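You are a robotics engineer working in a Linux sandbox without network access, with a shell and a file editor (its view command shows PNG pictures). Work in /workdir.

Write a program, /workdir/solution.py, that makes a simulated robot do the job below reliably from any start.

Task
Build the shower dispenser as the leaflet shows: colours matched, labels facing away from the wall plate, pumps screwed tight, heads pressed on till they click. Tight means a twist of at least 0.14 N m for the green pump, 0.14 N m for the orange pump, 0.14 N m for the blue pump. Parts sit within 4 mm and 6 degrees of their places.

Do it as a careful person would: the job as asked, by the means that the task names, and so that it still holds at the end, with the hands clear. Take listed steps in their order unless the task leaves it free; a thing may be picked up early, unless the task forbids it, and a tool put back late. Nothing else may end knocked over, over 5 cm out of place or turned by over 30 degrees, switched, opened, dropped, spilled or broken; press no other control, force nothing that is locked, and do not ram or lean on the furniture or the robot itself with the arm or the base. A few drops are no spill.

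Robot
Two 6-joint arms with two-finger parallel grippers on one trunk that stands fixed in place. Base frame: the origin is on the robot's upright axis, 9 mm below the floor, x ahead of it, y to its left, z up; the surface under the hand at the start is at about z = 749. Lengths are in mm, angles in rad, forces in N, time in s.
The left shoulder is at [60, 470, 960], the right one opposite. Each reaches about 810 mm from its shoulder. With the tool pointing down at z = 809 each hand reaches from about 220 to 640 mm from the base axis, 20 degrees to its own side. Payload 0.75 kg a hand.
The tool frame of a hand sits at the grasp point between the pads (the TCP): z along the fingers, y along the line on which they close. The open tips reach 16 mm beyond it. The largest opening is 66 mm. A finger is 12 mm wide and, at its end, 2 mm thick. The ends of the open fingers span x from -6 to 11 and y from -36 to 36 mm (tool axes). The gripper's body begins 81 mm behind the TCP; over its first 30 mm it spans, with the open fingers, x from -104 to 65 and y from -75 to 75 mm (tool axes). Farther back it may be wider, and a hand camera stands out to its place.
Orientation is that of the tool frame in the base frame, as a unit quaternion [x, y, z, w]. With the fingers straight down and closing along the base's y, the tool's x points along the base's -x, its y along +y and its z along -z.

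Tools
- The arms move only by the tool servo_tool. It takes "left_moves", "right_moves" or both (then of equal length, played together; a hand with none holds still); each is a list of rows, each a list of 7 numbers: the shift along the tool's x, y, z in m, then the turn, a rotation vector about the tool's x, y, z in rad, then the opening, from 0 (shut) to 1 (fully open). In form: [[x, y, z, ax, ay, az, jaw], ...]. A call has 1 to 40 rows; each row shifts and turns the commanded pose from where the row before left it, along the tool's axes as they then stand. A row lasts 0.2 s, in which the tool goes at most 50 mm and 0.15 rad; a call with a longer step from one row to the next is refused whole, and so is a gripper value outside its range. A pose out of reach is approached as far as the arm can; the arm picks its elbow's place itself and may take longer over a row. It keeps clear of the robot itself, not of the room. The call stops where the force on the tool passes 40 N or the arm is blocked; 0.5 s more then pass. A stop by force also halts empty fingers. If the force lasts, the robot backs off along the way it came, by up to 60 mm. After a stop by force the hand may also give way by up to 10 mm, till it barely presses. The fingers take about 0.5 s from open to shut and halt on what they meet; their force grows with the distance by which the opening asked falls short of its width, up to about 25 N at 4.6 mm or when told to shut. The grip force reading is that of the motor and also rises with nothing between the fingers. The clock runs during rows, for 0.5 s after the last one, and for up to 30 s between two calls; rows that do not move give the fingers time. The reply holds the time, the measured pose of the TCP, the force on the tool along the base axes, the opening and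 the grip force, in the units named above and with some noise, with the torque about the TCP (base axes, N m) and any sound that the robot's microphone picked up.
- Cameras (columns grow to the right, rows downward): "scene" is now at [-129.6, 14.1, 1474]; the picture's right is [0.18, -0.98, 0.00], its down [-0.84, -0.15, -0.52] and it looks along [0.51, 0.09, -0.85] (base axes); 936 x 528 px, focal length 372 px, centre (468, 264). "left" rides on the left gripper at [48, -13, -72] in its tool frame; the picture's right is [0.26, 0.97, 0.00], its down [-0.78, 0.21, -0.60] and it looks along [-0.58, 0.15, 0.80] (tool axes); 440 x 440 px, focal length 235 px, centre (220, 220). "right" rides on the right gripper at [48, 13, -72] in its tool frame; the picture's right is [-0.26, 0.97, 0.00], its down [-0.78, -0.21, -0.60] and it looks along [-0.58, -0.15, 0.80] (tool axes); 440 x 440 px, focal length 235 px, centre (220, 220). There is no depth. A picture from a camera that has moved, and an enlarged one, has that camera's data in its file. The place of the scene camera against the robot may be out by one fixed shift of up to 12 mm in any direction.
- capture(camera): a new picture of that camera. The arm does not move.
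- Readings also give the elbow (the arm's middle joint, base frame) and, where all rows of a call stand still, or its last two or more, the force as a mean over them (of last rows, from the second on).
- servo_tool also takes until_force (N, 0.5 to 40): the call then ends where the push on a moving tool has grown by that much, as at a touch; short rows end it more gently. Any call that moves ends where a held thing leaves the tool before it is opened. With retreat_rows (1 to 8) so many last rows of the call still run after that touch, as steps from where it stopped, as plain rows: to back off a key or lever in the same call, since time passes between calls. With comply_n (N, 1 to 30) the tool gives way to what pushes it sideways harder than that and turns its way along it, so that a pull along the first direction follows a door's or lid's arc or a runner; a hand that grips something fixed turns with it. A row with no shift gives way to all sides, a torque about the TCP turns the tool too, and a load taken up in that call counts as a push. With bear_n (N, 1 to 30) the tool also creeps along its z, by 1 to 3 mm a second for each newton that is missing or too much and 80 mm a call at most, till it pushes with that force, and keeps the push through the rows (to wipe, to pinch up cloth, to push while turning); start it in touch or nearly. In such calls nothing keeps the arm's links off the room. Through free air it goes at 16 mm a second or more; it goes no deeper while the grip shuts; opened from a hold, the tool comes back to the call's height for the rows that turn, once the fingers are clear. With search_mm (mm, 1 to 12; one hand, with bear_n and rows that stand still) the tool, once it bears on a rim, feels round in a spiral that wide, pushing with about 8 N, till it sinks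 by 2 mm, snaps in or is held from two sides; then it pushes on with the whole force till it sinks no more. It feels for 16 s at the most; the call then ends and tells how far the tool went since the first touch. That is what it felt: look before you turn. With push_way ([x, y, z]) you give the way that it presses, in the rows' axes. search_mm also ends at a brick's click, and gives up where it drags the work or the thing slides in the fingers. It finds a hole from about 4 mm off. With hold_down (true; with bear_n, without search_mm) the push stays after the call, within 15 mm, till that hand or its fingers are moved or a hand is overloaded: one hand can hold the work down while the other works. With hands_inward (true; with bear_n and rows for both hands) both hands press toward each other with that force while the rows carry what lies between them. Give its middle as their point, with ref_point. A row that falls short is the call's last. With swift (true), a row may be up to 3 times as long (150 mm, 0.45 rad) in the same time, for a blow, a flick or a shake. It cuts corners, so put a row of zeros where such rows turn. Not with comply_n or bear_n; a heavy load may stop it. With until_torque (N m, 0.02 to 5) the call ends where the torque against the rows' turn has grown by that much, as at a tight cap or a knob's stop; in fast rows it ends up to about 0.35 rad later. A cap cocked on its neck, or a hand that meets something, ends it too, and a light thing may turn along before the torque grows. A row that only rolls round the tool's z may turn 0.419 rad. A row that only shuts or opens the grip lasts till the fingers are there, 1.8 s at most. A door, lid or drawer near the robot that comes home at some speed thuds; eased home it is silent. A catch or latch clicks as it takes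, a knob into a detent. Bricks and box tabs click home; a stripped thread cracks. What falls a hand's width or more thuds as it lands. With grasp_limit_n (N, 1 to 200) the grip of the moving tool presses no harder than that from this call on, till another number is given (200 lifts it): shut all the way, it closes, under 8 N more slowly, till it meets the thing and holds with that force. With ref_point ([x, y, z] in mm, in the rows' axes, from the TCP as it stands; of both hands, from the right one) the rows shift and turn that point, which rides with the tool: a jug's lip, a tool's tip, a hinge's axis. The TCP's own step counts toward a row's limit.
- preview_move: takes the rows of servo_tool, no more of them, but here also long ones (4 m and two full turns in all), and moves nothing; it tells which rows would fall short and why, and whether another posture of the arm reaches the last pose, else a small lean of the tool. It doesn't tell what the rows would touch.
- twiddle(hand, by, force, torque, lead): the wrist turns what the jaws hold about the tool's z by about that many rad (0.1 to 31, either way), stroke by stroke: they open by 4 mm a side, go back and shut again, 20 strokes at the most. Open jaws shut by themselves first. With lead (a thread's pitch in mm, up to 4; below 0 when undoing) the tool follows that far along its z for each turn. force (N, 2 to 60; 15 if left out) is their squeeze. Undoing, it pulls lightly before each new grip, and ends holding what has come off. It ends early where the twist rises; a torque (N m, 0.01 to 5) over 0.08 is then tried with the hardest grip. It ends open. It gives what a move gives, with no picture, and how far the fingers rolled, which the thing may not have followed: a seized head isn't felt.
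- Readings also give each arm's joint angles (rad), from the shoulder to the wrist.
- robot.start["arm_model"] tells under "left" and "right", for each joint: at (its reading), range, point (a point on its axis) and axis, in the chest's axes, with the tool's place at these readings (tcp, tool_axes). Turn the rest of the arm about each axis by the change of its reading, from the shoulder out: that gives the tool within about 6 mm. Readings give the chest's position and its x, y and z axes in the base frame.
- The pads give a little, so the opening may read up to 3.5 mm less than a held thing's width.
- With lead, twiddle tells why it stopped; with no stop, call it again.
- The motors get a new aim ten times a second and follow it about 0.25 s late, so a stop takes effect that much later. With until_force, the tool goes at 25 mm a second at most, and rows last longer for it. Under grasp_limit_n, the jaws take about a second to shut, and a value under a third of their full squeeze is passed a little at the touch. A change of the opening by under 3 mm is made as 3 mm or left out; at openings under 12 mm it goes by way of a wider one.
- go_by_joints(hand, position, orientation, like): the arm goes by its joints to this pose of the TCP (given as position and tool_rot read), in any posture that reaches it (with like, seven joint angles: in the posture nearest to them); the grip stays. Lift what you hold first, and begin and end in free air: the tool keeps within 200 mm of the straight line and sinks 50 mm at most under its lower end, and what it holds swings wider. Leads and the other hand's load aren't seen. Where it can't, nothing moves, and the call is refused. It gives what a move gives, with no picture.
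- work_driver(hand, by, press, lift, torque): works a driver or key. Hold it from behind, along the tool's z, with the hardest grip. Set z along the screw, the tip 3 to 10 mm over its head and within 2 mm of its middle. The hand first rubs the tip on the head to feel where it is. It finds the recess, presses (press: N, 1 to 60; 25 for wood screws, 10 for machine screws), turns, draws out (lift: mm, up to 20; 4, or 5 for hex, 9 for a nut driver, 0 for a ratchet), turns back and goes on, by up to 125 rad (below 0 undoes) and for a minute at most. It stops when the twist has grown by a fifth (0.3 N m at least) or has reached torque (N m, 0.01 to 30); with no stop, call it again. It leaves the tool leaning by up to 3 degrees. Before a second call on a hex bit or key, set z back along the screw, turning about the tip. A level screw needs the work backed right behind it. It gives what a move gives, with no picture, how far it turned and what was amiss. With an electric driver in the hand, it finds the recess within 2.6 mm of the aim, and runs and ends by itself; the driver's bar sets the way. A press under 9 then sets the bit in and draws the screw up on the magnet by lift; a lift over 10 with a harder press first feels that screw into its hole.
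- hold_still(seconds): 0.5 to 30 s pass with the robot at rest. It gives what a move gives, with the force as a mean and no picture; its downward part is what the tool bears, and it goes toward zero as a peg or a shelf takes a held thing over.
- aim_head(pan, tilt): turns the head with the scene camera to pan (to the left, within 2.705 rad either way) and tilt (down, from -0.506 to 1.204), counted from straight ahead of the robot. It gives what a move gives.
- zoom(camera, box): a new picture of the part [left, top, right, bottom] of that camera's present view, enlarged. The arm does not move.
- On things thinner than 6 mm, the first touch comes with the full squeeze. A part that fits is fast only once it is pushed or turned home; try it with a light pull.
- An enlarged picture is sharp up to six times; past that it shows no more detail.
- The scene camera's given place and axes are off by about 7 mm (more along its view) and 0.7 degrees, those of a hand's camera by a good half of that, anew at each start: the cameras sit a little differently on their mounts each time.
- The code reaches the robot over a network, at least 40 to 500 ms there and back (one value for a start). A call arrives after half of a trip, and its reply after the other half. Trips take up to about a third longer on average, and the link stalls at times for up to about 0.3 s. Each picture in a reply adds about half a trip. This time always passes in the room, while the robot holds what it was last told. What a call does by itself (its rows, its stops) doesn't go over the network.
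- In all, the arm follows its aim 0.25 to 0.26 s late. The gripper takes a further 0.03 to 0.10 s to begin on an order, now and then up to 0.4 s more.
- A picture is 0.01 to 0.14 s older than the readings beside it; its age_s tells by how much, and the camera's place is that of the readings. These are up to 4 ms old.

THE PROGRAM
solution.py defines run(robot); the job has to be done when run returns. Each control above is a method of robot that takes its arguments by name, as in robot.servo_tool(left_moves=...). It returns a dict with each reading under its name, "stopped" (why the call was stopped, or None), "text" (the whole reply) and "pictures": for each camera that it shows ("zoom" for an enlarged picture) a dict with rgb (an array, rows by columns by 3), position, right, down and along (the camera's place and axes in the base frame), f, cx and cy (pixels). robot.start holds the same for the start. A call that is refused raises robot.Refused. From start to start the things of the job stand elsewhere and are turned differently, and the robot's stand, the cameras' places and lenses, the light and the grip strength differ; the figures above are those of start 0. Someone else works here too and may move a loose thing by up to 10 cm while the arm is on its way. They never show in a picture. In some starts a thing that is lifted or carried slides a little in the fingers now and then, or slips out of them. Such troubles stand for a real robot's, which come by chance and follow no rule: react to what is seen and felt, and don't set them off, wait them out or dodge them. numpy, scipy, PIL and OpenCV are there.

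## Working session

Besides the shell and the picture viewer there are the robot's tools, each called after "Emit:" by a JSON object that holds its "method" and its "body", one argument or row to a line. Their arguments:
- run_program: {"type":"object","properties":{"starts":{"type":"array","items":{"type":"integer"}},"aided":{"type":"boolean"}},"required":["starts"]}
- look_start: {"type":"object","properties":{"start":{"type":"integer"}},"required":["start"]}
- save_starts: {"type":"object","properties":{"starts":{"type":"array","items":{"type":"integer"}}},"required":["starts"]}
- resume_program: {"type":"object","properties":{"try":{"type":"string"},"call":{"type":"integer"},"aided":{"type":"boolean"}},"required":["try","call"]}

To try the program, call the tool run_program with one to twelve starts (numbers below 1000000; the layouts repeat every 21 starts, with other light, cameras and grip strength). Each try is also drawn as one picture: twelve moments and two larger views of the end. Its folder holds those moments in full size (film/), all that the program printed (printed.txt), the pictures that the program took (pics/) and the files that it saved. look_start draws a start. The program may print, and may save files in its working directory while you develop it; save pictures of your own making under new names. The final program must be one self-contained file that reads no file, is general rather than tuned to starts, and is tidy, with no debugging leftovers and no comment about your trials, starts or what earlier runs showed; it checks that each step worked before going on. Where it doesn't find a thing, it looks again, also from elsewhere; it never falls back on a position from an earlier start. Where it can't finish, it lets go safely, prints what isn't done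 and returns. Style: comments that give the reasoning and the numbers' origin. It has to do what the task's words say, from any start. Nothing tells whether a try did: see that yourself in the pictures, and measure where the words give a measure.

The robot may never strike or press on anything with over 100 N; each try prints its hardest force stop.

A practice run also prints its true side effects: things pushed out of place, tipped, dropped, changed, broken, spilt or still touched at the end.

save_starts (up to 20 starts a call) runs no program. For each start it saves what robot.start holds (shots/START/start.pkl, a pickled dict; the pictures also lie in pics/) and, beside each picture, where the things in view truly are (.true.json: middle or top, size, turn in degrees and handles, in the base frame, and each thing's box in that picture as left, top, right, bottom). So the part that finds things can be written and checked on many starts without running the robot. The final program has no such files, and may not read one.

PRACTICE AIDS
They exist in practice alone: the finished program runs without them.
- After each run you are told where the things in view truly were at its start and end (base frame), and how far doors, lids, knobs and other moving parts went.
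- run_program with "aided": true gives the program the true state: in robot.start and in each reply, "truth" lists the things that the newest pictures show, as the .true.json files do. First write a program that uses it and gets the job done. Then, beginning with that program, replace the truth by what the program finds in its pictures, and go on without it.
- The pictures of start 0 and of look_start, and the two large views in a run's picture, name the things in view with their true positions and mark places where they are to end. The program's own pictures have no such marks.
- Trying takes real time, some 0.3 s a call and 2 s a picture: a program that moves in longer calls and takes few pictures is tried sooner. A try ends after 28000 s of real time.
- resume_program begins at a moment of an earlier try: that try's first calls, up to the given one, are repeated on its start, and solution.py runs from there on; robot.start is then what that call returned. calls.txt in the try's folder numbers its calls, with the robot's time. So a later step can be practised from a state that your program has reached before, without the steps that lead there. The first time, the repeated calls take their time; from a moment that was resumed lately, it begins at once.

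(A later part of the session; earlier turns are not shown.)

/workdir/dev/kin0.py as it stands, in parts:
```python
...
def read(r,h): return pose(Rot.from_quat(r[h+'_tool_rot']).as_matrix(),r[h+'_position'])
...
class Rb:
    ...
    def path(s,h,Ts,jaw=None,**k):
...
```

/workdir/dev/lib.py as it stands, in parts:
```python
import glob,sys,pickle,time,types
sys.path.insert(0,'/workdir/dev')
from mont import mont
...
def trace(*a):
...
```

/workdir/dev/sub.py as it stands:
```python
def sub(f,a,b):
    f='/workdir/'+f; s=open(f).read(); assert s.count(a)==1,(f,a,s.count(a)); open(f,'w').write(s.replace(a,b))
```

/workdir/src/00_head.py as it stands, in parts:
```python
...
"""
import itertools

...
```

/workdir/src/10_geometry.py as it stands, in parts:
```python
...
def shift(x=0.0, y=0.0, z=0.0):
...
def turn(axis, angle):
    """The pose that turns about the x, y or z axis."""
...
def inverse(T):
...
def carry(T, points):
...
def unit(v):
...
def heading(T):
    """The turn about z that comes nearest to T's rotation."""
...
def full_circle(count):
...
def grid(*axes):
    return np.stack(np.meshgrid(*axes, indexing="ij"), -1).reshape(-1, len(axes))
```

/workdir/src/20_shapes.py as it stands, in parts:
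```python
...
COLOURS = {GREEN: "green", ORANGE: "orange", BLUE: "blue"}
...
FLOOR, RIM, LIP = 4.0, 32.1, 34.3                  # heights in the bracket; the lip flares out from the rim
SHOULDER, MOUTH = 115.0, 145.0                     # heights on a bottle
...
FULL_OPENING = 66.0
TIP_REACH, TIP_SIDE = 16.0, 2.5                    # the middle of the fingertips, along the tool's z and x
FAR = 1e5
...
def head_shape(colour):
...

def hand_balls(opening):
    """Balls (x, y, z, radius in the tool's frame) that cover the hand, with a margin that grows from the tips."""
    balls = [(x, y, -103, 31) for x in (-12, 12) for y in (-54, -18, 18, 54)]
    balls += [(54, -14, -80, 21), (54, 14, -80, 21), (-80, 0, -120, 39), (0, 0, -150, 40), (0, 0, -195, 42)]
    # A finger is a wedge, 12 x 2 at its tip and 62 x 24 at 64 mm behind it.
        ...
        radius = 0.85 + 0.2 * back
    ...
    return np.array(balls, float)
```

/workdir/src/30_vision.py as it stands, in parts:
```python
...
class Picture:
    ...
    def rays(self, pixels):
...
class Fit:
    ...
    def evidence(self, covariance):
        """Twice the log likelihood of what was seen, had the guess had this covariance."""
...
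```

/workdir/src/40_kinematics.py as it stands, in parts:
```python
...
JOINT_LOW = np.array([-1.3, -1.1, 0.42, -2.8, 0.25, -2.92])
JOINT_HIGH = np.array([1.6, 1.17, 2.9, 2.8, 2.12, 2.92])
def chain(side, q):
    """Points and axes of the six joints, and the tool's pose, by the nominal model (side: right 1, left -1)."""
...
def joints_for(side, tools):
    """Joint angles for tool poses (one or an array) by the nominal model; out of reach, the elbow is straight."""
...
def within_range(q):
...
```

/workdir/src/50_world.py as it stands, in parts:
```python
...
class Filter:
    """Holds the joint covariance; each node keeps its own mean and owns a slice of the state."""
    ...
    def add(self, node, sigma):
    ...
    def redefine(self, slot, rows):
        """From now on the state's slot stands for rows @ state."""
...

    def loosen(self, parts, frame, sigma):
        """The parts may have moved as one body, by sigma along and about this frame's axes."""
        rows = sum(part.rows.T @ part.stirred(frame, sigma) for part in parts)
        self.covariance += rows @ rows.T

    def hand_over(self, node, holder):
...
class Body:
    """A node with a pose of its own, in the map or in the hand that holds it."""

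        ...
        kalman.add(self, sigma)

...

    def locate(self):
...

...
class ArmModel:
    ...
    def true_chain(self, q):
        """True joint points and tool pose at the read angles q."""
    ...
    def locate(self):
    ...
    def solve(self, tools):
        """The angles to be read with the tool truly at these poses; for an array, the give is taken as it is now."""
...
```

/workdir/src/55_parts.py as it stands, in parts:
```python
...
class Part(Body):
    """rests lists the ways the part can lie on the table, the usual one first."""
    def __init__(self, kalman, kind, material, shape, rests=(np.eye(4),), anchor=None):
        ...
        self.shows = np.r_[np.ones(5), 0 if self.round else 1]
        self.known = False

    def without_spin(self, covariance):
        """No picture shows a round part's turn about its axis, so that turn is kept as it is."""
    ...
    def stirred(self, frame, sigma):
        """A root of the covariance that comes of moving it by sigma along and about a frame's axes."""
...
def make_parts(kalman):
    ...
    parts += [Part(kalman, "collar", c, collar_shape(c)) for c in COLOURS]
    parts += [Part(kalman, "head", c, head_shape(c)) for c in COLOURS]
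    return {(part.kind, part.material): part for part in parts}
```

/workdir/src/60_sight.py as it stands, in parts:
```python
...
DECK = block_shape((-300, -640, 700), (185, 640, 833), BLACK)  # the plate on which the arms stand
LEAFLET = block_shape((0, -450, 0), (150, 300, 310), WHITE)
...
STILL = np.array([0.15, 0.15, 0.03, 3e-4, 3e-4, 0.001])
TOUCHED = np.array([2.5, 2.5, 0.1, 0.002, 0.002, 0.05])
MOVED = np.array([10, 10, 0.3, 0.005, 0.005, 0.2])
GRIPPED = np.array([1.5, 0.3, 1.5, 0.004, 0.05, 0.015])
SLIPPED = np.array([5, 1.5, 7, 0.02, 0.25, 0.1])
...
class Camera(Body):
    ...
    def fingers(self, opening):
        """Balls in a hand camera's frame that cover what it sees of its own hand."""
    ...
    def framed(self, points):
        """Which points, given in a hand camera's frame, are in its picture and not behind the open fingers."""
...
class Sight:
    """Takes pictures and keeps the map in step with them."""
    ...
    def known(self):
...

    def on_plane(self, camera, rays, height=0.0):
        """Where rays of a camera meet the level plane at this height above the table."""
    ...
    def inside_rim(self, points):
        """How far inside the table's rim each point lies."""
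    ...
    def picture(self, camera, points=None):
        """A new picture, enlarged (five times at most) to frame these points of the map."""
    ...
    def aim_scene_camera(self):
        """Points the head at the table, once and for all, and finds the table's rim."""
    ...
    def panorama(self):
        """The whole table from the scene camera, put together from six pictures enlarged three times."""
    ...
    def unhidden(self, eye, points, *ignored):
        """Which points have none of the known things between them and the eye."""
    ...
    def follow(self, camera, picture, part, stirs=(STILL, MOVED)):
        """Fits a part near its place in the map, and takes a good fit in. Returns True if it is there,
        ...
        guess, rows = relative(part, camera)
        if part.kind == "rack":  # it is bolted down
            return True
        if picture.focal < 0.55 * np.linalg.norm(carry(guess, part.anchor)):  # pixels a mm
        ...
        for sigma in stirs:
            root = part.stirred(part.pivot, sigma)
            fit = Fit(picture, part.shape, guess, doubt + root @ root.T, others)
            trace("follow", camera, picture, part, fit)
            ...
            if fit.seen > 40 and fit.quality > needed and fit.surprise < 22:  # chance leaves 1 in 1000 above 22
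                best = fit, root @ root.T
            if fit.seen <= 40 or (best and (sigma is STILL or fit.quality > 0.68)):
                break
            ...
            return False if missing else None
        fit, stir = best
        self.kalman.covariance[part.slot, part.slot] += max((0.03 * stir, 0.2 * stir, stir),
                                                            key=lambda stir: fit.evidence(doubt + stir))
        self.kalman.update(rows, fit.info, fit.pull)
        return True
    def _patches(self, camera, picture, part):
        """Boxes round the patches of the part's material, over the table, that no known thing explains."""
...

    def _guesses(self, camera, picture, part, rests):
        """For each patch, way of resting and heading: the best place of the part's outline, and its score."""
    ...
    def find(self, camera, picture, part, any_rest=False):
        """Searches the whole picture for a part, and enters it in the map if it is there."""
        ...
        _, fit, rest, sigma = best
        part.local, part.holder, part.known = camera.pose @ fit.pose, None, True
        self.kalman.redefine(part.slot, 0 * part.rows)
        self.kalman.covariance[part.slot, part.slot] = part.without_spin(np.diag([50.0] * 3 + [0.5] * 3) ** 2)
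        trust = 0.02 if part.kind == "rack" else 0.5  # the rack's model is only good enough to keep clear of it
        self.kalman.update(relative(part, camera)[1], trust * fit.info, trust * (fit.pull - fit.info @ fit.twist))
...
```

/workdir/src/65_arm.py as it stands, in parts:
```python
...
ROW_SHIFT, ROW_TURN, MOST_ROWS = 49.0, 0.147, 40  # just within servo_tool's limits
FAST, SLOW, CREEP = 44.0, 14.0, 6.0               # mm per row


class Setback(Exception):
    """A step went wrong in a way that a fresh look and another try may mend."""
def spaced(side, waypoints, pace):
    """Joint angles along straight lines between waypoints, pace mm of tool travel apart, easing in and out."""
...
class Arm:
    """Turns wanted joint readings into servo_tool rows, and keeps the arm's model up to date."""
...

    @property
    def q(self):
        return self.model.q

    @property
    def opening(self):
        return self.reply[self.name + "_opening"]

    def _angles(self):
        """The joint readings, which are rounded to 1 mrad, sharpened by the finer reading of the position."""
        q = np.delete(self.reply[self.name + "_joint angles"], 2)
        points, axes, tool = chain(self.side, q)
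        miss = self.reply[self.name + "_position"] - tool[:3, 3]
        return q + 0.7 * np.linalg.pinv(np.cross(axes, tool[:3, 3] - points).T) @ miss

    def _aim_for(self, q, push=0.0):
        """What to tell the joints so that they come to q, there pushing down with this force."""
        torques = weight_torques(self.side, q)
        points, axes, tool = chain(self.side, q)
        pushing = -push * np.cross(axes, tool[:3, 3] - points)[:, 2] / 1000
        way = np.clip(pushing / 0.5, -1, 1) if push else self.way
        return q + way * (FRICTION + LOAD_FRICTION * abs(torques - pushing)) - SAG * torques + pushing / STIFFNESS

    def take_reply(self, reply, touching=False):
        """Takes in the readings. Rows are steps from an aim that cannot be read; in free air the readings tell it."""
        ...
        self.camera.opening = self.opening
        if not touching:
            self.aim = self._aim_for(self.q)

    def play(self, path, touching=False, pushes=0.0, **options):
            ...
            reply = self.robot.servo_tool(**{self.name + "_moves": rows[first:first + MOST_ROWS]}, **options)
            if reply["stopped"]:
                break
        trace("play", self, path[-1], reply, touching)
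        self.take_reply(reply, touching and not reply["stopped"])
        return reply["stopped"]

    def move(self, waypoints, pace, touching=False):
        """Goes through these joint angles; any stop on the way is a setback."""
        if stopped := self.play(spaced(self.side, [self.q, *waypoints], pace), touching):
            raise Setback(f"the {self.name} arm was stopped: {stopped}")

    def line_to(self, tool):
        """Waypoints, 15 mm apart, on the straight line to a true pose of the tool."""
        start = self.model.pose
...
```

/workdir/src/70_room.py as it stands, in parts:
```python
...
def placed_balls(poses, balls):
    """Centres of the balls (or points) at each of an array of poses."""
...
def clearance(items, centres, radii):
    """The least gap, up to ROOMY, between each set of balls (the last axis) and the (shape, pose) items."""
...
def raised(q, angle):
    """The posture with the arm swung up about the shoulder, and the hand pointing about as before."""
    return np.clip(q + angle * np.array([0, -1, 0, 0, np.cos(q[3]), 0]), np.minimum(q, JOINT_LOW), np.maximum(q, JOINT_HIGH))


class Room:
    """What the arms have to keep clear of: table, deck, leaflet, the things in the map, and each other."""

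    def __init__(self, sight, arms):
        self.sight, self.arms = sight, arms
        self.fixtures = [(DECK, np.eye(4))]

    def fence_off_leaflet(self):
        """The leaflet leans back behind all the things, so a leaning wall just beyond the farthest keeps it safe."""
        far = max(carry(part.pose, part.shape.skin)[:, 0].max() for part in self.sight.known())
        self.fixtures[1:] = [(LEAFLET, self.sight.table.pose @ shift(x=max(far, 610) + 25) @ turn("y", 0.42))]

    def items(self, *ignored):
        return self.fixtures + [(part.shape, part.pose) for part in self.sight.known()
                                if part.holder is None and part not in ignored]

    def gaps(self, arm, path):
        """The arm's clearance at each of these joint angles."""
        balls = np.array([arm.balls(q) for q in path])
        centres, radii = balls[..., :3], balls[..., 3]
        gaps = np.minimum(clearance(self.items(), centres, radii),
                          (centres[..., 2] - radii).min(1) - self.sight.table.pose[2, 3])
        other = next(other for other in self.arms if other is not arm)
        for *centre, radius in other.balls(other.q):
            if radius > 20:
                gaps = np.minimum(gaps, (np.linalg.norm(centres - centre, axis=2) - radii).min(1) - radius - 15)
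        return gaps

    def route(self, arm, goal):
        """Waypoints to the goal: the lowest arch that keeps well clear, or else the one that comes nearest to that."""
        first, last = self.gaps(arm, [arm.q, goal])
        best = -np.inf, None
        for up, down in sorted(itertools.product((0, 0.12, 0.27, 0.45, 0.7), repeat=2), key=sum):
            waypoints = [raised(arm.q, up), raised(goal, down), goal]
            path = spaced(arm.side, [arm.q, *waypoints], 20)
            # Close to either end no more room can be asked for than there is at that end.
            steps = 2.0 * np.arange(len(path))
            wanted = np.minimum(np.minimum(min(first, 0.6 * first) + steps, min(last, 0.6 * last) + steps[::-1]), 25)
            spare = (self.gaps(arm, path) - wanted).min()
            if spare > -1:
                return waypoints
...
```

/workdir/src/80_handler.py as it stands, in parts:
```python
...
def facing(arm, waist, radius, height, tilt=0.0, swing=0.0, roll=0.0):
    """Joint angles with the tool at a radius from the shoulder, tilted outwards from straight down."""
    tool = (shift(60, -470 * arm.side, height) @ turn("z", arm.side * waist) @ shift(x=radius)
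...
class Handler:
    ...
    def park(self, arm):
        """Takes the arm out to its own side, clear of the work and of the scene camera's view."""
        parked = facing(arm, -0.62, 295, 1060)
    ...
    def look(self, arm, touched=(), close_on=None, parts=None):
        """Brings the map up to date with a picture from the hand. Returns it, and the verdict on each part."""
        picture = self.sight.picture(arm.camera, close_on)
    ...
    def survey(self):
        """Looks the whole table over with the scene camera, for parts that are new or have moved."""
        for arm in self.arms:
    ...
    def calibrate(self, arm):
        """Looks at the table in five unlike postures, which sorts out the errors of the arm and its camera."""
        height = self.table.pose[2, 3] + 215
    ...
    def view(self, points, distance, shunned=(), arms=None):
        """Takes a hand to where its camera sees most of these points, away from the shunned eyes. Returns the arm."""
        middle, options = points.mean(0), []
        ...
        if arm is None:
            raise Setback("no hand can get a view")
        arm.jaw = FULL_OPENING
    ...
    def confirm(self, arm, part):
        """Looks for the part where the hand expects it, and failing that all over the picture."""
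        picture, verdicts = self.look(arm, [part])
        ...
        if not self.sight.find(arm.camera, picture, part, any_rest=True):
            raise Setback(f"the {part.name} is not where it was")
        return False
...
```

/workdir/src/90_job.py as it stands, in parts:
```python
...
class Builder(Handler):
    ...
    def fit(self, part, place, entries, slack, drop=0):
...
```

```bash
cd /workdir && cp -r src src_v1 && cat > /tmp/ed1.py <<'EOF'
import sys; sys.path.insert(0,'/workdir/dev')
from sub import sub
# ---- world
sub('src/50_world.py','''    def loosen(self, parts, frame, sigma):
        """The parts may have moved as one body, by sigma along and about this frame's axes."""
        rows = sum(part.rows.T @ part.stirred(frame, sigma) for part in parts)
        self.covariance += rows @ rows.T
''','''    def loosen(self, part, sigma, frame=None):
        """The part, with all that rides on it, may have moved by sigma along and about a frame's axes."""
        rows = part.rows.T @ part.stirred(part.pivot if frame is None else frame, sigma)
        self.covariance += rows @ rows.T

    def reset(self, part, holder, local, sigma):
        """Forgets where the part was, and puts it at this pose on a holder, or, with none, in the map."""
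        part.local, part.holder = local, holder
        self.redefine(part.slot, 0 * part.rows)
        self.covariance[part.slot, part.slot] = np.diag(part.shows * sigma) ** 2
''')
sub('src/50_world.py','''"""A node with a pose of its own, in the map or in the hand that holds it."""''','''"""A node with a pose of its own: in the map, or on its holder, which is a hand or the part that it sits on."""''')
sub('src/50_world.py','''    @property
    def pose(self):
        return self.locate()[0]


class ArmModel''','''    @property
    def pose(self):
        return self.holder.pose @ self.local if self.holder else self.local


class ArmModel''')
# ---- parts
sub('src/55_parts.py','''    @property
    def pivot(self):
        """The frame about which it moves unseen: the hand that holds it, or the map's axes at its anchor."""
        return self.holder.pose @ shift(TIP_SIDE, 0, 10) if self.holder else shift(*carry(self.pose, self.anchor))
''','''    @property
    def in_hand(self):
        return isinstance(self.holder, ArmModel)

    @property
    def footing(self):
        """The lowest part of the stack that it sits on."""
        return self.holder.footing if isinstance(self.holder, Part) else self

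    @property
    def pivot(self):
        """The frame about which it moves unseen: the hand that holds it, or the map's axes at its anchor."""
        return self.holder.pose @ shift(TIP_SIDE, 0, 10) if self.in_hand else shift(*carry(self.pose, self.anchor))

    @property
    def item(self):
        return self.shape, self.pose

    def surroundings(self, margin):
        """The corners, in the map, of a box round the part."""
        return carry(self.pose, self.shape.corners + margin * np.sign(self.shape.corners - self.shape.middle))
''')
sub('src/55_parts.py','''        self.known = False
''','''        self.known, self.movable = False, kind != "rack"  # the rack is bolted down
''')
sub('src/55_parts.py','''    parts += [Part(kalman, "head", c, head_shape(c)) for c in COLOURS]
''','''    # A head that has fallen over lies on its side, rolled by 0.2 rad onto its spout, or on its top.
    fallen = [turn("y", side * np.pi / 2) @ turn("z", side * 0.2) for side in (-1, 1)] + [turn("y", np.pi)]
    parts += [Part(kalman, "head", c, head_shape(c), [np.eye(4), *fallen]) for c in COLOURS]
''')
# ---- sight
sub('src/60_sight.py','''        if part.kind == "rack":  # it is bolted down
''','''        if part.kind == "rack":
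''')
sub('src/60_sight.py','''            root = part.stirred(part.pivot, sigma)
''','''            root = part.stirred(part.footing.pivot, sigma)
''')
sub('src/60_sight.py','''                best = fit, root @ root.T
''','''                best = fit, sigma, root @ root.T
''')
sub('src/60_sight.py','''        fit, stir = best
        self.kalman.covariance[part.slot, part.slot] += max((0.03 * stir, 0.2 * stir, stir),
                                                            key=lambda stir: fit.evidence(doubt + stir))
''','''        fit, sigma, stir = best
        share = max((0.17, 0.45, 1), key=lambda share: fit.evidence(doubt + share ** 2 * stir))
        self.kalman.loosen(part.footing, share * sigma)
''')
sub('src/60_sight.py','''        part.local, part.holder, part.known = camera.pose @ fit.pose, None, True
        self.kalman.redefine(part.slot, 0 * part.rows)
        self.kalman.covariance[part.slot, part.slot] = part.without_spin(np.diag([50.0] * 3 + [0.5] * 3) ** 2)
''','''        part.known = True
        self.kalman.reset(part, None, camera.pose @ fit.pose, [50, 50, 50, 0.5, 0.5, 0.5])
''')
sub('src/60_sight.py','''    def _guesses(self, camera''','''    def clues(self, camera, picture, part):
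        """The places on the table at which the part's material shows unexplained."""
        middles = np.reshape([(low + high) / 2 for low, high in self._patches(camera, picture, part)], (-1, 2))
        return self.on_plane(camera, picture.rays(middles), 12)

    def _guesses(self, camera''')
sub('src/60_sight.py','''    def on_plane(''','''    def loose(self):
        return [part for part in self.known() if part.movable and part.holder is None]

    def on_plane(''')
# ---- arm
sub('src/65_arm.py','''        if not touching:
            self.aim = self._aim_for(self.q)
''','''        if reply["stopped"]:
            self.aim = self.q
        elif not touching:
            self.aim = self._aim_for(self.q)
''')
sub('src/65_arm.py','''self.take_reply(reply, touching and not reply["stopped"])''','''self.take_reply(reply, touching)''')
sub('src/65_arm.py','''            raise Setback(f"the {self.name} arm was stopped: {stopped}")
''','''            raise Setback(f"the {self.name} arm was stopped: {stopped}")
        if self.held and self.opening < EMPTY:
            raise Setback(f"the {self.held.name} has left the fingers")
''')
sub('src/65_arm.py','''FAST, SLOW, CREEP = 44.0, 14.0, 6.0               # mm per row
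''','''FAST, SLOW, CREEP = 44.0, 14.0, 6.0               # mm per row
EMPTY = 1.2                                       # the thinnest thing to be gripped, the wall plate, reads 3 mm
''')
sub('src/65_arm.py','''    def _angles(self):''','''    @property
    def twist(self):
        """The torque (N m) that the hand exerts clockwise about its fingers."""
        return -chain(self.side, self.q)[2][:3, 2] @ self.reply[self.name + "_wrist_torque"]

    def _angles(self):''')
EOF
python3 /tmp/ed1.py; grep -n "op " runs/024_start0/trace.txt | awk '{print $NF}' | sort -n | uniq -c | head; grep -h gripped runs/0*/trace.txt | awk '{print $4,$5,$6,$7,$8}' | sort | uniq -c | head -60
```

```text
      8 36.5
      6 36.9
      1 49.5
      6 49.9
     11 50.0
      1 65.9
      2 66.0
      4 blue bottle 45.0 of 46
      5 blue bottle 45.3 of 46
      2 blue collar 0.0 of 37
      1 blue collar 35.5 of 37
      5 bracket 3.2 of 3 force
      1 bracket 3.3 of 3 force
      1 bracket 8.7 of 3 force
      3 green bottle 45.3 of 46
      1 green collar 36.8 of 37
      1 green collar 36.9 of 37
      1 green head 20.9 of 22
      3 green head 21.0 of 22
      1 green pump 31.2 of 34
      1 green pump 32.9 of 34
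      2 orange bottle 45.0 of 46
      1 orange bottle 45.3 of 46
      1 orange collar 36.5 of 37
      1 orange pump 32.9 of 34
      2 plate 53.4 of 54 force
```

```bash
cd /workdir && python3 - <<'EOF'
s=open('src/70_room.py').read()
s=s[:s.index('class Room:')]+'''class Room:
    """What the arms have to keep clear of: table, deck, leaflet, the things in the map, and each other."""

    def __init__(self, sight, arms):
        self.sight, self.arms = sight, arms
        self.depth = 610.0  # how far back the things lie
        self.reserved = []  # pairs of a part and a block that is kept free for it

    def items(self, *ignored):
        """The leaflet leans back behind all the things, so a leaning wall just beyond the farthest stands for it."""
        for part in self.sight.loose():
            self.depth = max(self.depth, carry(part.pose, part.shape.skin)[:, 0].max())
        leaflet = self.sight.table.pose @ shift(x=self.depth + 25) @ turn("y", 0.42)
        return [(DECK, np.eye(4)), (LEAFLET, leaflet),
                *(part.item for part in self.sight.known() if not part.in_hand and part not in ignored)]

    def gaps(self, arm, path):
        """The arm's clearance at each of these joint angles."""
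        balls = np.array([arm.balls(q) for q in path])
        centres, radii = balls[..., :3], balls[..., 3]
        gaps = np.minimum(clearance(self.items(), centres, radii),
                          (centres[..., 2] - radii).min(1) - self.sight.table.pose[2, 3])
        other = next(other for other in self.arms if other is not arm)
        for *centre, radius in other.balls(other.q):
            if radius > 20:
                gaps = np.minimum(gaps, (np.linalg.norm(centres - centre, axis=2) - radii).min(1) - radius - 15)
        return gaps

    def _squeeze(self, arm, waypoints):
        """How tight a way is: 0 with 25 mm of room all along, and 1 with 5 mm.

        Close to either end no more room can be asked for than there is at that end.
        """
        gaps = self.gaps(arm, [waypoints[0], *spaced(arm.side, waypoints, 20)])
        ends, steps = np.minimum(gaps, 0.6 * gaps)[[0, -1]], 2.0 * np.arange(len(gaps))
        wanted = np.minimum(np.minimum(ends[0] + steps, ends[1] + steps[::-1]), 25)
        return ((wanted - gaps) / (0.7 * np.maximum(wanted, 0) + 2.5)).max()

    def _easiest(self, arm, ways):
        """The first of these ways that has room, or else the least tight; and how tight it is."""
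        best = np.inf, None
        for way in ways:
            best = min(best, (self._squeeze(arm, way), way), key=lambda option: option[0])
            if best[0] < 0.1:
                break
        return best

    def _out_from_under(self, arm, q):
        """A posture level with this one from which the arm is free to rise."""
        tool = arm.model.true_chain(q)[1]
        aside = (np.clip(arm.model.solve(shift(far * np.cos(a), far * np.sin(a)) @ tool), JOINT_LOW, JOINT_HIGH)
                 for far, a in grid((45, 90, 140), full_circle(8)))
        return self._easiest(arm, ([q, via, raised(via, 0.45)] for via in [q, *aside]))[1][1]

    def route(self, arm, goal):
        """Waypoints to the goal: the lowest arch that keeps clear, with a step aside at its ends if need be."""
        def arches(a, b):
            return ([arm.q, a, raised(a, up), raised(b, down), b, goal]
                    for up, down in sorted(itertools.product((0, 0.12, 0.27, 0.45, 0.7), repeat=2), key=sum))

        best = self._easiest(arm, arches(arm.q, goal))
        if best[0] > 0.4:
            ends = [self._out_from_under(arm, q) for q in (arm.q, goal)]
            best = min(best, self._easiest(arm, arches(*ends)), key=lambda option: option[0])
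        trace("route", best[0])
        if best[0] > 1.2:
            raise Setback(f"the {arm.name} arm has no clear way")
        return best[1][1:]
'''
s=s.replace('''    return np.clip(q + angle * np.array([0, -1, 0, 0, np.cos(q[3]), 0]), np.minimum(q, JOINT_LOW), np.maximum(q, JOINT_HIGH))
''','''    swung = q + angle * np.array([0, -1, 0, 0, np.cos(q[3]), 0])
    return np.clip(swung, np.minimum(q, JOINT_LOW), np.maximum(q, JOINT_HIGH))
''')
open('src/70_room.py','w').write(s)
EOF
cat > src/75_grasps.py <<'EOF'

# ---------------------------------------------------------------------------------------------
# Choosing arm and grasp, and places to set a part down where one grasp cannot do it all
# ---------------------------------------------------------------------------------------------

SPARE_OPENING = 13.0  # beyond a part's width, to take it and to let it go
LIFT = 20.0           # straight up from the table
HEAVY_REACH = 590.0   # with the hand farther out than this, the shoulder is too weak to lift the bracket
# Costs only rank the choices: setting a part down on its way, and clearing another out of the hand's way.
RELAY_COST, CLEARING_COST = 4.0, 9.0


class Grasp:
    """The tool's pose in a part's frame, the width between the fingers there, and how much it is disliked."""

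    def __init__(self, tool, width, cost):
        self.tool, self.width, self.cost = tool, width, cost
        self.opening = min(width + SPARE_OPENING, FULL_OPENING)


def pinches(frame, width, depth, tilts, cost=0.0, floor=-FAR):
    """Grasps that close along a frame's y axis, tilted (in degrees) about that axis from straight down.

    The tips reach up to depth beyond the frame's origin, but their corners stay above the floor.
    """
    grasps = []
    for tilt, flip in itertools.product(np.radians(tilts), (0, np.pi)):
        deepest = (frame[2, 3] - floor - 6 * abs(np.sin(tilt))) / max(np.cos(tilt), 0.1)
        tool = frame @ turn("y", np.pi + tilt) @ turn("z", flip) @ shift(-TIP_SIDE, 0, min(depth, deepest) - TIP_REACH)
        grasps.append(Grasp(tool, width, cost))
    return grasps


def grasps_for(kind):
    across, leaning, all_round = turn("z", np.pi / 2), np.arange(-60, 61, 10), np.arange(-160, 161, 20)
    if kind == "bottle":
        tilts = np.arange(-90, 91, 15)
        by_neck = [pinches(shift(z=133) @ turn("z", a), 24, 11, (-85, -65, -45, 45, 65, 85), 5, SHOULDER + 3)
                   for a in full_circle(16)[:8]]
        return sum(by_neck, pinches(shift(z=101), 46, 17, tilts) + pinches(shift(z=101) @ across, 52, 17, tilts, 0.5))
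    if kind == "bracket":
        return pinches(shift(0, 30.5, 54), 3, 16, np.arange(-70, 71, 10), 0, LIP + 3)
    if kind == "plate":
        return sum((pinches(shift(x, 0, 9), 54, 9, leaning, abs(x) / 12, 2) for x in (-25, 0, 25)), [])
    if kind == "collar":
        return pinches(shift(z=5), 37, 4, leaning, 0, 1.2)
    if kind == "pump":
        return sum((pinches(shift(z=10.5), 34, depth, np.arange(-130, 131, 10), cost)
                    for depth, cost in ((10, 0), (4, 3))), [])
    # A head is taken beside its spout, or else from the spout's tip to its back.
    by_sides = [pinches(shift(z=10) @ across @ turn("z", a), 22, 8, leaning, 2 * abs(a), 2.5) for a in (0, -0.55, 0.55)]
    return sum(by_sides, pinches(shift(0, -11.5, 14.5), 44, 7, all_round, 4))


def equivalents(part, T):
    """Poses at which the part looks just as it does at T; a lying round part's y axis stays about level."""
    if not part.round:
        return np.array([T @ turn("z", a) for a in full_circle(2 if part.kind == "plate" else 1)])
    row, spins = 0, full_circle(24)
    if abs(T[2, 2]) < 0.9:
        row, spins = 2, spins[abs(np.sin(spins)) < 0.6]
    return np.array([T @ turn("z", np.arctan2(T[row, 1], T[row, 0]) + a) for a in spins])


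def backed_off(tools, distance):
    """The tool's pose drawn back half along its fingers and half upwards."""
    moved = tools.copy()
    moved[..., :3, 3] += distance * unit(np.array([0, 0, 1]) - tools[..., :3, 2])
    return moved


def approach_balls(tools, opening):
    """Centres and radii of the balls that cover the hand at these poses and on its last way there."""
    balls = hand_balls(opening)
    centres = [placed_balls(backed_off(tools, distance), balls) for distance in (0, 20, 45)]
    return np.concatenate(centres, -2), np.tile(balls[:, 3], 3)


def strain(q):
    """A cost that grows near the ends of the joints' ranges, and with a rolled forearm, which sags."""
    margin = np.maximum(np.minimum(q - JOINT_LOW, JOINT_HIGH - q), 0)
    return 1.5 * np.exp(-margin / 0.12).sum(-1) + 0.3 * abs(q[..., 3])


def haul(arm, part, tools):
    """The way that a part has to be dragged towards the shoulder before it can be lifted."""
    inward = (arm.model.shoulder[:3, 3] - tools[..., :3, 3] + 100 * tools[..., :3, 2]) * (1, 1, 0)
    excess = np.linalg.norm(inward, axis=-1, keepdims=True) - HEAVY_REACH
    return unit(inward) * np.maximum(excess, 0) * (part.kind == "bracket")


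def reach_costs(arm, part, tools, travel, dragging=False):
    """Cost of holding the part with the tool at these poses and straight above them; infinite out of reach."""
    q = arm.model.solve(np.array([shift(z=height) @ tools for height in (0, travel / 2, travel)]))
    drag = np.linalg.norm(haul(arm, part, tools), axis=-1)
    possible = within_range(q).all(0) & (abs(np.diff(q, axis=0)).max((0, -1)) < 0.25 + travel / 400)
    costs = strain(q).max(0) + 2 * (1 + tools[..., 2, 2]) + np.sqrt(drag) / 2
    return np.where(possible & (dragging | (drag == 0)), costs, np.inf)


class Place:
    """A pose for a part on some base, the height from which it goes straight down there, and a dislike."""

    def __init__(self, base, local, travel=LIFT, cost=0.0):
        self.base, self.local, self.travel, self.cost = base, local, travel, cost

    @property
    def pose(self):
        return self.base.pose @ self.local


class Planner:
    """The cheapest way of one part to its goal, as a chain of grasps with stops on the table between them.

    A part that is only to be put aside makes at least one stop, and what is now at its goal does not count.
    """

    def __init__(self, room, part, goal, grasps, aside=False):
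        self.room, self.part, self.goal, self.grasps, self.aside = room, part, goal, grasps, aside
        self.tools = np.array([grasp.tool for grasp in grasps])
        self.dislike = np.array([grasp.cost for grasp in grasps])
        self.openings = np.array([grasp.opening for grasp in grasps])
        self.items, self.table = room.items(part), room.sight.table
        self.spot_items = self.items + [block for owner, block in room.reserved if owner is not part]

    def _off_table(self, tools):
        """Which of these poses (any x grasps) keep the hand out of the table."""
        balls = np.array([hand_balls(opening) for opening in self.openings])
        heights = np.einsum("...gj,gnj->...gn", tools[..., 2, :3], balls[..., :3]) + tools[..., 2, 3:]
        return (heights - balls[..., 3]).min(-1) > self.table.pose[2, 3] - 1.5

    def costs(self, place, items):
        """Cost for each arm, equivalent pose and grasp of having the hand at this place, among these items."""
        tools = equivalents(self.part, place.pose)[:, None] @ self.tools
        costs = np.array([reach_costs(arm, self.part, tools, place.travel, place.base is self.part)
                          for arm in self.room.arms])
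        costs[:, ~self._off_table(tools)] = np.inf
        for opening in np.unique(self.openings):
            chosen = np.isfinite(costs).any(0) & (self.openings == opening)
            gap = clearance(items, *approach_balls(tools[chosen], opening))
            costs[:, chosen] += np.where(gap > 0, 3 * np.exp(-abs(gap) / 3), np.inf)
        return costs

    def spots(self, rest):
        """Free places on the table for the part lying in this way; those with more room are liked better."""
        part = self.part
        headings = full_circle({"collar": 1, "bracket": 24}.get(part.kind, 12))
        poses = np.array([shift(x, y) @ turn("z", a) @ rest
                          for x, y, a in grid(np.arange(270, 600, 40), np.arange(-440, 441, 55), headings)])
        skin = placed_balls(self.table.pose @ poses, part.shape.skin[::max(1, len(part.shape.skin) // 60)])
        gaps = np.minimum(clearance(self.spot_items, skin, 15) + 15, self.room.sight.inside_rim(skin).min(1) - 40)
        return [Place(self.table, T, cost=4 * np.exp(-(gap - 15) / 10)) for T, gap in zip(poses, gaps) if gap > 15]

    def _rough_costs(self, spots):
        """Costs (spots x arms x grasps) by reach alone, for spots that differ only in position and heading."""
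        tools = np.array([equivalents(self.part, spot.pose) for spot in spots])[:, :, None]
        spin, grasp = np.nonzero(self._off_table(tools[0] @ self.tools))
        costs = np.full((len(spots), 2, tools.shape[1], len(self.grasps)), np.inf)
        for first, (number, arm) in itertools.product(range(0, len(spots), 200), enumerate(self.room.arms)):
            some = slice(first, first + 200)
            costs[some, number, spin, grasp] = reach_costs(arm, self.part, tools[some, spin, 0] @ self.tools[grasp], LIFT)
        return costs.min(2)

    def cheapest(self, first_costs):
        """Given the costs (arms x grasps) of getting hold of the part: the arm's number, the grasp's
        number, and the place to take it next."""
        goal_costs = self.costs(self.goal, [] if self.aside else self.items).min(1)
        places, total = [self.goal], (first_costs + self.dislike + goal_costs)[None]
        if self.aside or not total.min() < first_costs.min() + goal_costs.min() + RELAY_COST:
            spots, costs = [], []
            for rest in self.part.rests:
                if more := self.spots(rest):
                    spots, costs = spots + more, [*costs, *self._rough_costs(more)]
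                    places = [self.goal, *spots]
                    total = self._with_stops(first_costs, goal_costs, spots, np.array(costs))
                    if np.isfinite(total.min()):
                        break
        if not np.isfinite(total.min()):
            raise Setback(f"no grasp takes the {self.part.name} to its place")
        place, arm, grasp = np.unravel_index(total.argmin(), total.shape)
        return arm, grasp, places[place]

    def _with_stops(self, first_costs, goal_costs, spots, costs):
        """The whole cost by way of the goal and each spot, with up to three stops. The slow test for things
        in the way is made only for the spots on the best chain, until that chain no longer changes."""
        fees, tested = np.array([spot.cost + RELAY_COST for spot in spots]), set()
        while True:
            levels = [np.concatenate([goal_costs[None], np.full(costs.shape, np.inf)])]
            for _ in range(3):
                from_spot = fees + (costs + self.dislike + levels[0].min(0)).min((1, 2))
                levels.insert(0, np.concatenate([goal_costs[None], costs + from_spot[:, None, None]]))
            if self.aside:
                levels[0][0] = np.inf
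            holding, chain_of_spots = first_costs, set()
            for onward in levels:
                spot = (holding + self.dislike + onward).min((1, 2)).argmin() - 1
                if spot < 0:
                    break
                holding = costs[spot]
                chain_of_spots.add(spot)
            if chain_of_spots <= tested:
                return first_costs + self.dislike + levels[0]
            for spot in chain_of_spots - tested:
                costs[spot] = self.costs(spots[spot], self.spot_items).min(1)
            tested |= chain_of_spots
EOF
cat > src/78_scout.py <<'EOF'

# ---------------------------------------------------------------------------------------------
# Finding the parts and keeping track of them
# ---------------------------------------------------------------------------------------------

def facing(arm, waist, radius, height, tilt=0.0, swing=0.0, roll=0.0):
    """Joint angles with the tool at a radius from the shoulder, tilted outwards from straight down."""
    tool = (shift(60, -470 * arm.side, height) @ turn("z", arm.side * waist) @ shift(x=radius)
            @ turn("z", arm.side * swing) @ turn("y", np.pi - tilt) @ turn("z", arm.side * roll))
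    return joints_for(arm.side, tool)


class Scout:
    """Takes the cameras to where they are needed. Only one arm is out over the table at a time."""

    def __init__(self, robot):
        self.kalman = Filter()
        self.sight = Sight(robot, self.kalman)
        self.parts, self.table = self.sight.parts, self.sight.table
        self.arms = [Arm(robot, self.kalman, name) for name in ("left", "right")]
        self.room = Room(self.sight, self.arms)
        self.lost = set()  # parts that are not where the map has them

    def park(self, arm):
        """Takes the arm out to its own side, clear of the work and of the scene camera's view."""
        parked = facing(arm, -0.62, 295, 1060)
        if abs(arm.q - parked)[:3].max() > 0.1:
            arm.move(self.room.route(arm, parked), FAST)

    def travel(self, arm, q):
        for other in self.arms:
            if other is not arm:
                self.park(other)
        arm.move(self.room.route(arm, np.clip(q, JOINT_LOW, JOINT_HIGH)), FAST)

    def look(self, arm, touched=(), close_on=None, parts=None):
        """Brings the map up to date with a picture from the hand. Returns it, and the verdict on each part."""
        picture = self.sight.picture(arm.camera, close_on)
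        verdicts = {}
        for part in sorted(parts or self.sight.known(), key=lambda part: part in touched):
            stirs = (GRIPPED, SLIPPED) if part.in_hand else (TOUCHED if part in touched else STILL, MOVED)
            verdicts[part] = self.sight.follow(arm.camera, picture, part, stirs)
        trace("look", self, arm, verdicts)
        return picture, verdicts

    def survey(self):
        """Looks the whole table over with the scene camera, for parts that are new or have moved."""
        for arm in self.arms:
            self.park(arm)
        sight = self.sight
        if sight.scene is None:
            sight.aim_scene_camera()
        picture = sight.panorama()
        verdicts = {part: part.known and sight.follow(sight.scene, picture, part) for part in self.parts.values()}
        # A part that is half hidden is found once the thing in front of it is in the map.
        for part in 2 * list(self.parts.values()):
            if not verdicts[part] and part.holder is None and sight.find(sight.scene, picture, part, part in self.lost):
                verdicts[part] = True
        self.lost -= {part for part in self.parts.values() if verdicts[part]}
        trace("look", self, None, verdicts)
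        return picture

    def calibrate(self, arm):
        """Looks at the table in five unlike postures, which sorts out the errors of the arm and its camera."""
        height = self.table.pose[2, 3] + 215
        for waist, radius, tilt, swing, roll in ((0.2, 340, 0, 0, -0.3), (0.95, 430, 0.25, -0.9, 1.3),
                                                 (0.7, 520, 0, 0, 2.6), (0.6, 590, 0.55, 0.8, -0.4),
                                                 (0.15, 470, 0.1, 0, -1.9)):
            self.travel(arm, facing(arm, waist, radius, height, tilt, swing, roll))
            picture, verdicts = self.look(arm)
            for part in self.parts.values():
                if verdicts.get(part, False) is False:
                    self.sight.find(arm.camera, picture, part)

    def view(self, points, distance, shunned=()):
        """Takes a hand to where its camera sees most of these points, away from the shunned eyes. Returns the arm."""
        middle, options = points.mean(0), []
        attitudes = np.array([turn("z", a) @ turn("y", np.pi - tilt) @ turn("z", roll)
                              for a, tilt, roll in grid(full_circle(12), (0.1, 0.45, 0.8), full_circle(8))])
        for arm in self.arms:
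            # The middle is to show above the fingertips, a quarter of the way down the picture.
            tools, ahead = attitudes.copy(), carry(arm.camera.local, distance * unit(np.array([0, -0.35, 1])))
            tools[:, :3, 3] = middle - tools[:, :3, :3] @ ahead
            q = arm.model.solve(tools)
            costs = strain(q) + 0.5 * np.linalg.norm((q - arm.q) * (2, 1, 1, 1, 1, 0.6), axis=1)
            options += [(costs[k], arm, tools[k]) for k in np.flatnonzero(within_range(q))]
        balls, items, best = hand_balls(FULL_OPENING), self.room.items(), (np.inf, None, None)
        for cost, arm, tool in sorted(options, key=lambda option: option[0]):
            eye, centres = tool @ arm.camera.local, carry(tool, balls[:, :3])
            cost += sum(6 * np.exp(-np.linalg.norm(eye[:3, 3] - old) / (0.5 * distance)) for old in shunned)
            if (cost < best[0] and (centres[:, 2] - balls[:, 3]).min() > self.table.pose[2, 3] + 25
                    and clearance(items, centres, balls[:, 3]) > 25):
                seen = arm.camera.framed(carry(inverse(eye), points)) & self.sight.unhidden(eye[:3, 3], points)
                best = min(best, (cost + 10 * (1 - seen.mean()), arm, tool), key=lambda option: option[0])
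        _, arm, tool = best
        if arm is None:
            raise Setback("no hand can get a view")
        arm.jaw = FULL_OPENING
        self.travel(arm, arm.model.solve(tool))
        return arm

    def search(self, part):
        """Looks for a part that is not in the map or is lost: with the scene camera, and then from close by,
        first where its colour shows unexplained, where it was last, and where that camera cannot see."""
        sight = self.sight
        camera, picture = sight.scene, self.survey()
        points = grid(np.arange(200, 740, 30), np.arange(-660, 661, 30), [self.table.pose[2, 3] + 12])
        points = points[(sight.inside_rim(points) > 0) & (clearance(self.room.items(part)[2:], points[:, None], 0) > 0)]
        apart = np.linalg.norm(points[:, None] - points, axis=2)
        odds, unseen, eyes = np.where(sight.unhidden(camera.pose[:3, 3], points, part), 0.1, 1), np.ones(len(points)), []
        odds += part.known * np.exp(-np.linalg.norm((points - part.pose[:3, 3])[:, :2], axis=1) / 80)
        while (part in self.lost or not part.known) and len(eyes) < 16:
            for clue in sight.clues(camera, picture, part):
                odds += 10 * np.exp(-np.linalg.norm(points - clue, axis=1) / 25)
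            nearby = apart[(np.exp(-apart / 50) @ (odds * unseen)).argmax()] < 80
            likeliest = points[np.argsort(-odds * unseen * nearby)[:8]]
            unseen[nearby] *= 0.4
            trace("say", "SEARCH", part.name, likeliest.mean(0))
            try:
                arm = self.view(likeliest, 210, eyes)
            except Setback:
                eyes.append(likeliest[0])
                continue
            camera, picture = arm.camera, self.look(arm)[0]
            eyes.append(camera.pose[:3, 3])
            unseen[camera.framed(carry(inverse(camera.pose), points)) & sight.unhidden(eyes[-1], points, part)] *= 0.4
            if (sight.find(camera, picture, part, True)
                    or any(sight.find(camera, sight.picture(camera, clue + part.shape.reach * 1.5 * CUBE), part, True)
                           for clue in sight.clues(camera, picture, part)[:2])):
                self.lost.discard(part)
        if part in self.lost or not part.known:
            raise Setback(f"the {part.name} is nowhere to be seen")

    def confirm(self, arm, part):
        """Looks for the part where the hand expects it, and failing that all over the picture."""
        picture, verdicts = self.look(arm, [part])
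        if verdicts[part] or self.look(arm, [part], part.surroundings(12))[1][part]:
            return True
        if not self.sight.find(arm.camera, picture, part, any_rest=True):
            self.lost.add(part)
            raise Setback(f"the {part.name} is not where it was")
        return False
EOF
python3 - <<'EOF'
import sys; sys.path.insert(0,'/workdir/dev')
from sub import sub
sub('src/10_geometry.py','''.reshape(-1, len(axes))
''','''.reshape(-1, len(axes))


CUBE = grid((-1, 1), (-1, 1), (-1, 1))
''')
sub('src/55_parts.py','margin * np.sign(self.shape.corners - self.shape.middle))','margin * CUBE)')
sub('src/20_shapes.py','def hand_balls(opening):','@functools.lru_cache\ndef hand_balls(opening):')
sub('src/00_head.py','import itertools','import functools\nimport itertools')
EOF
```

```text
(no output)
```

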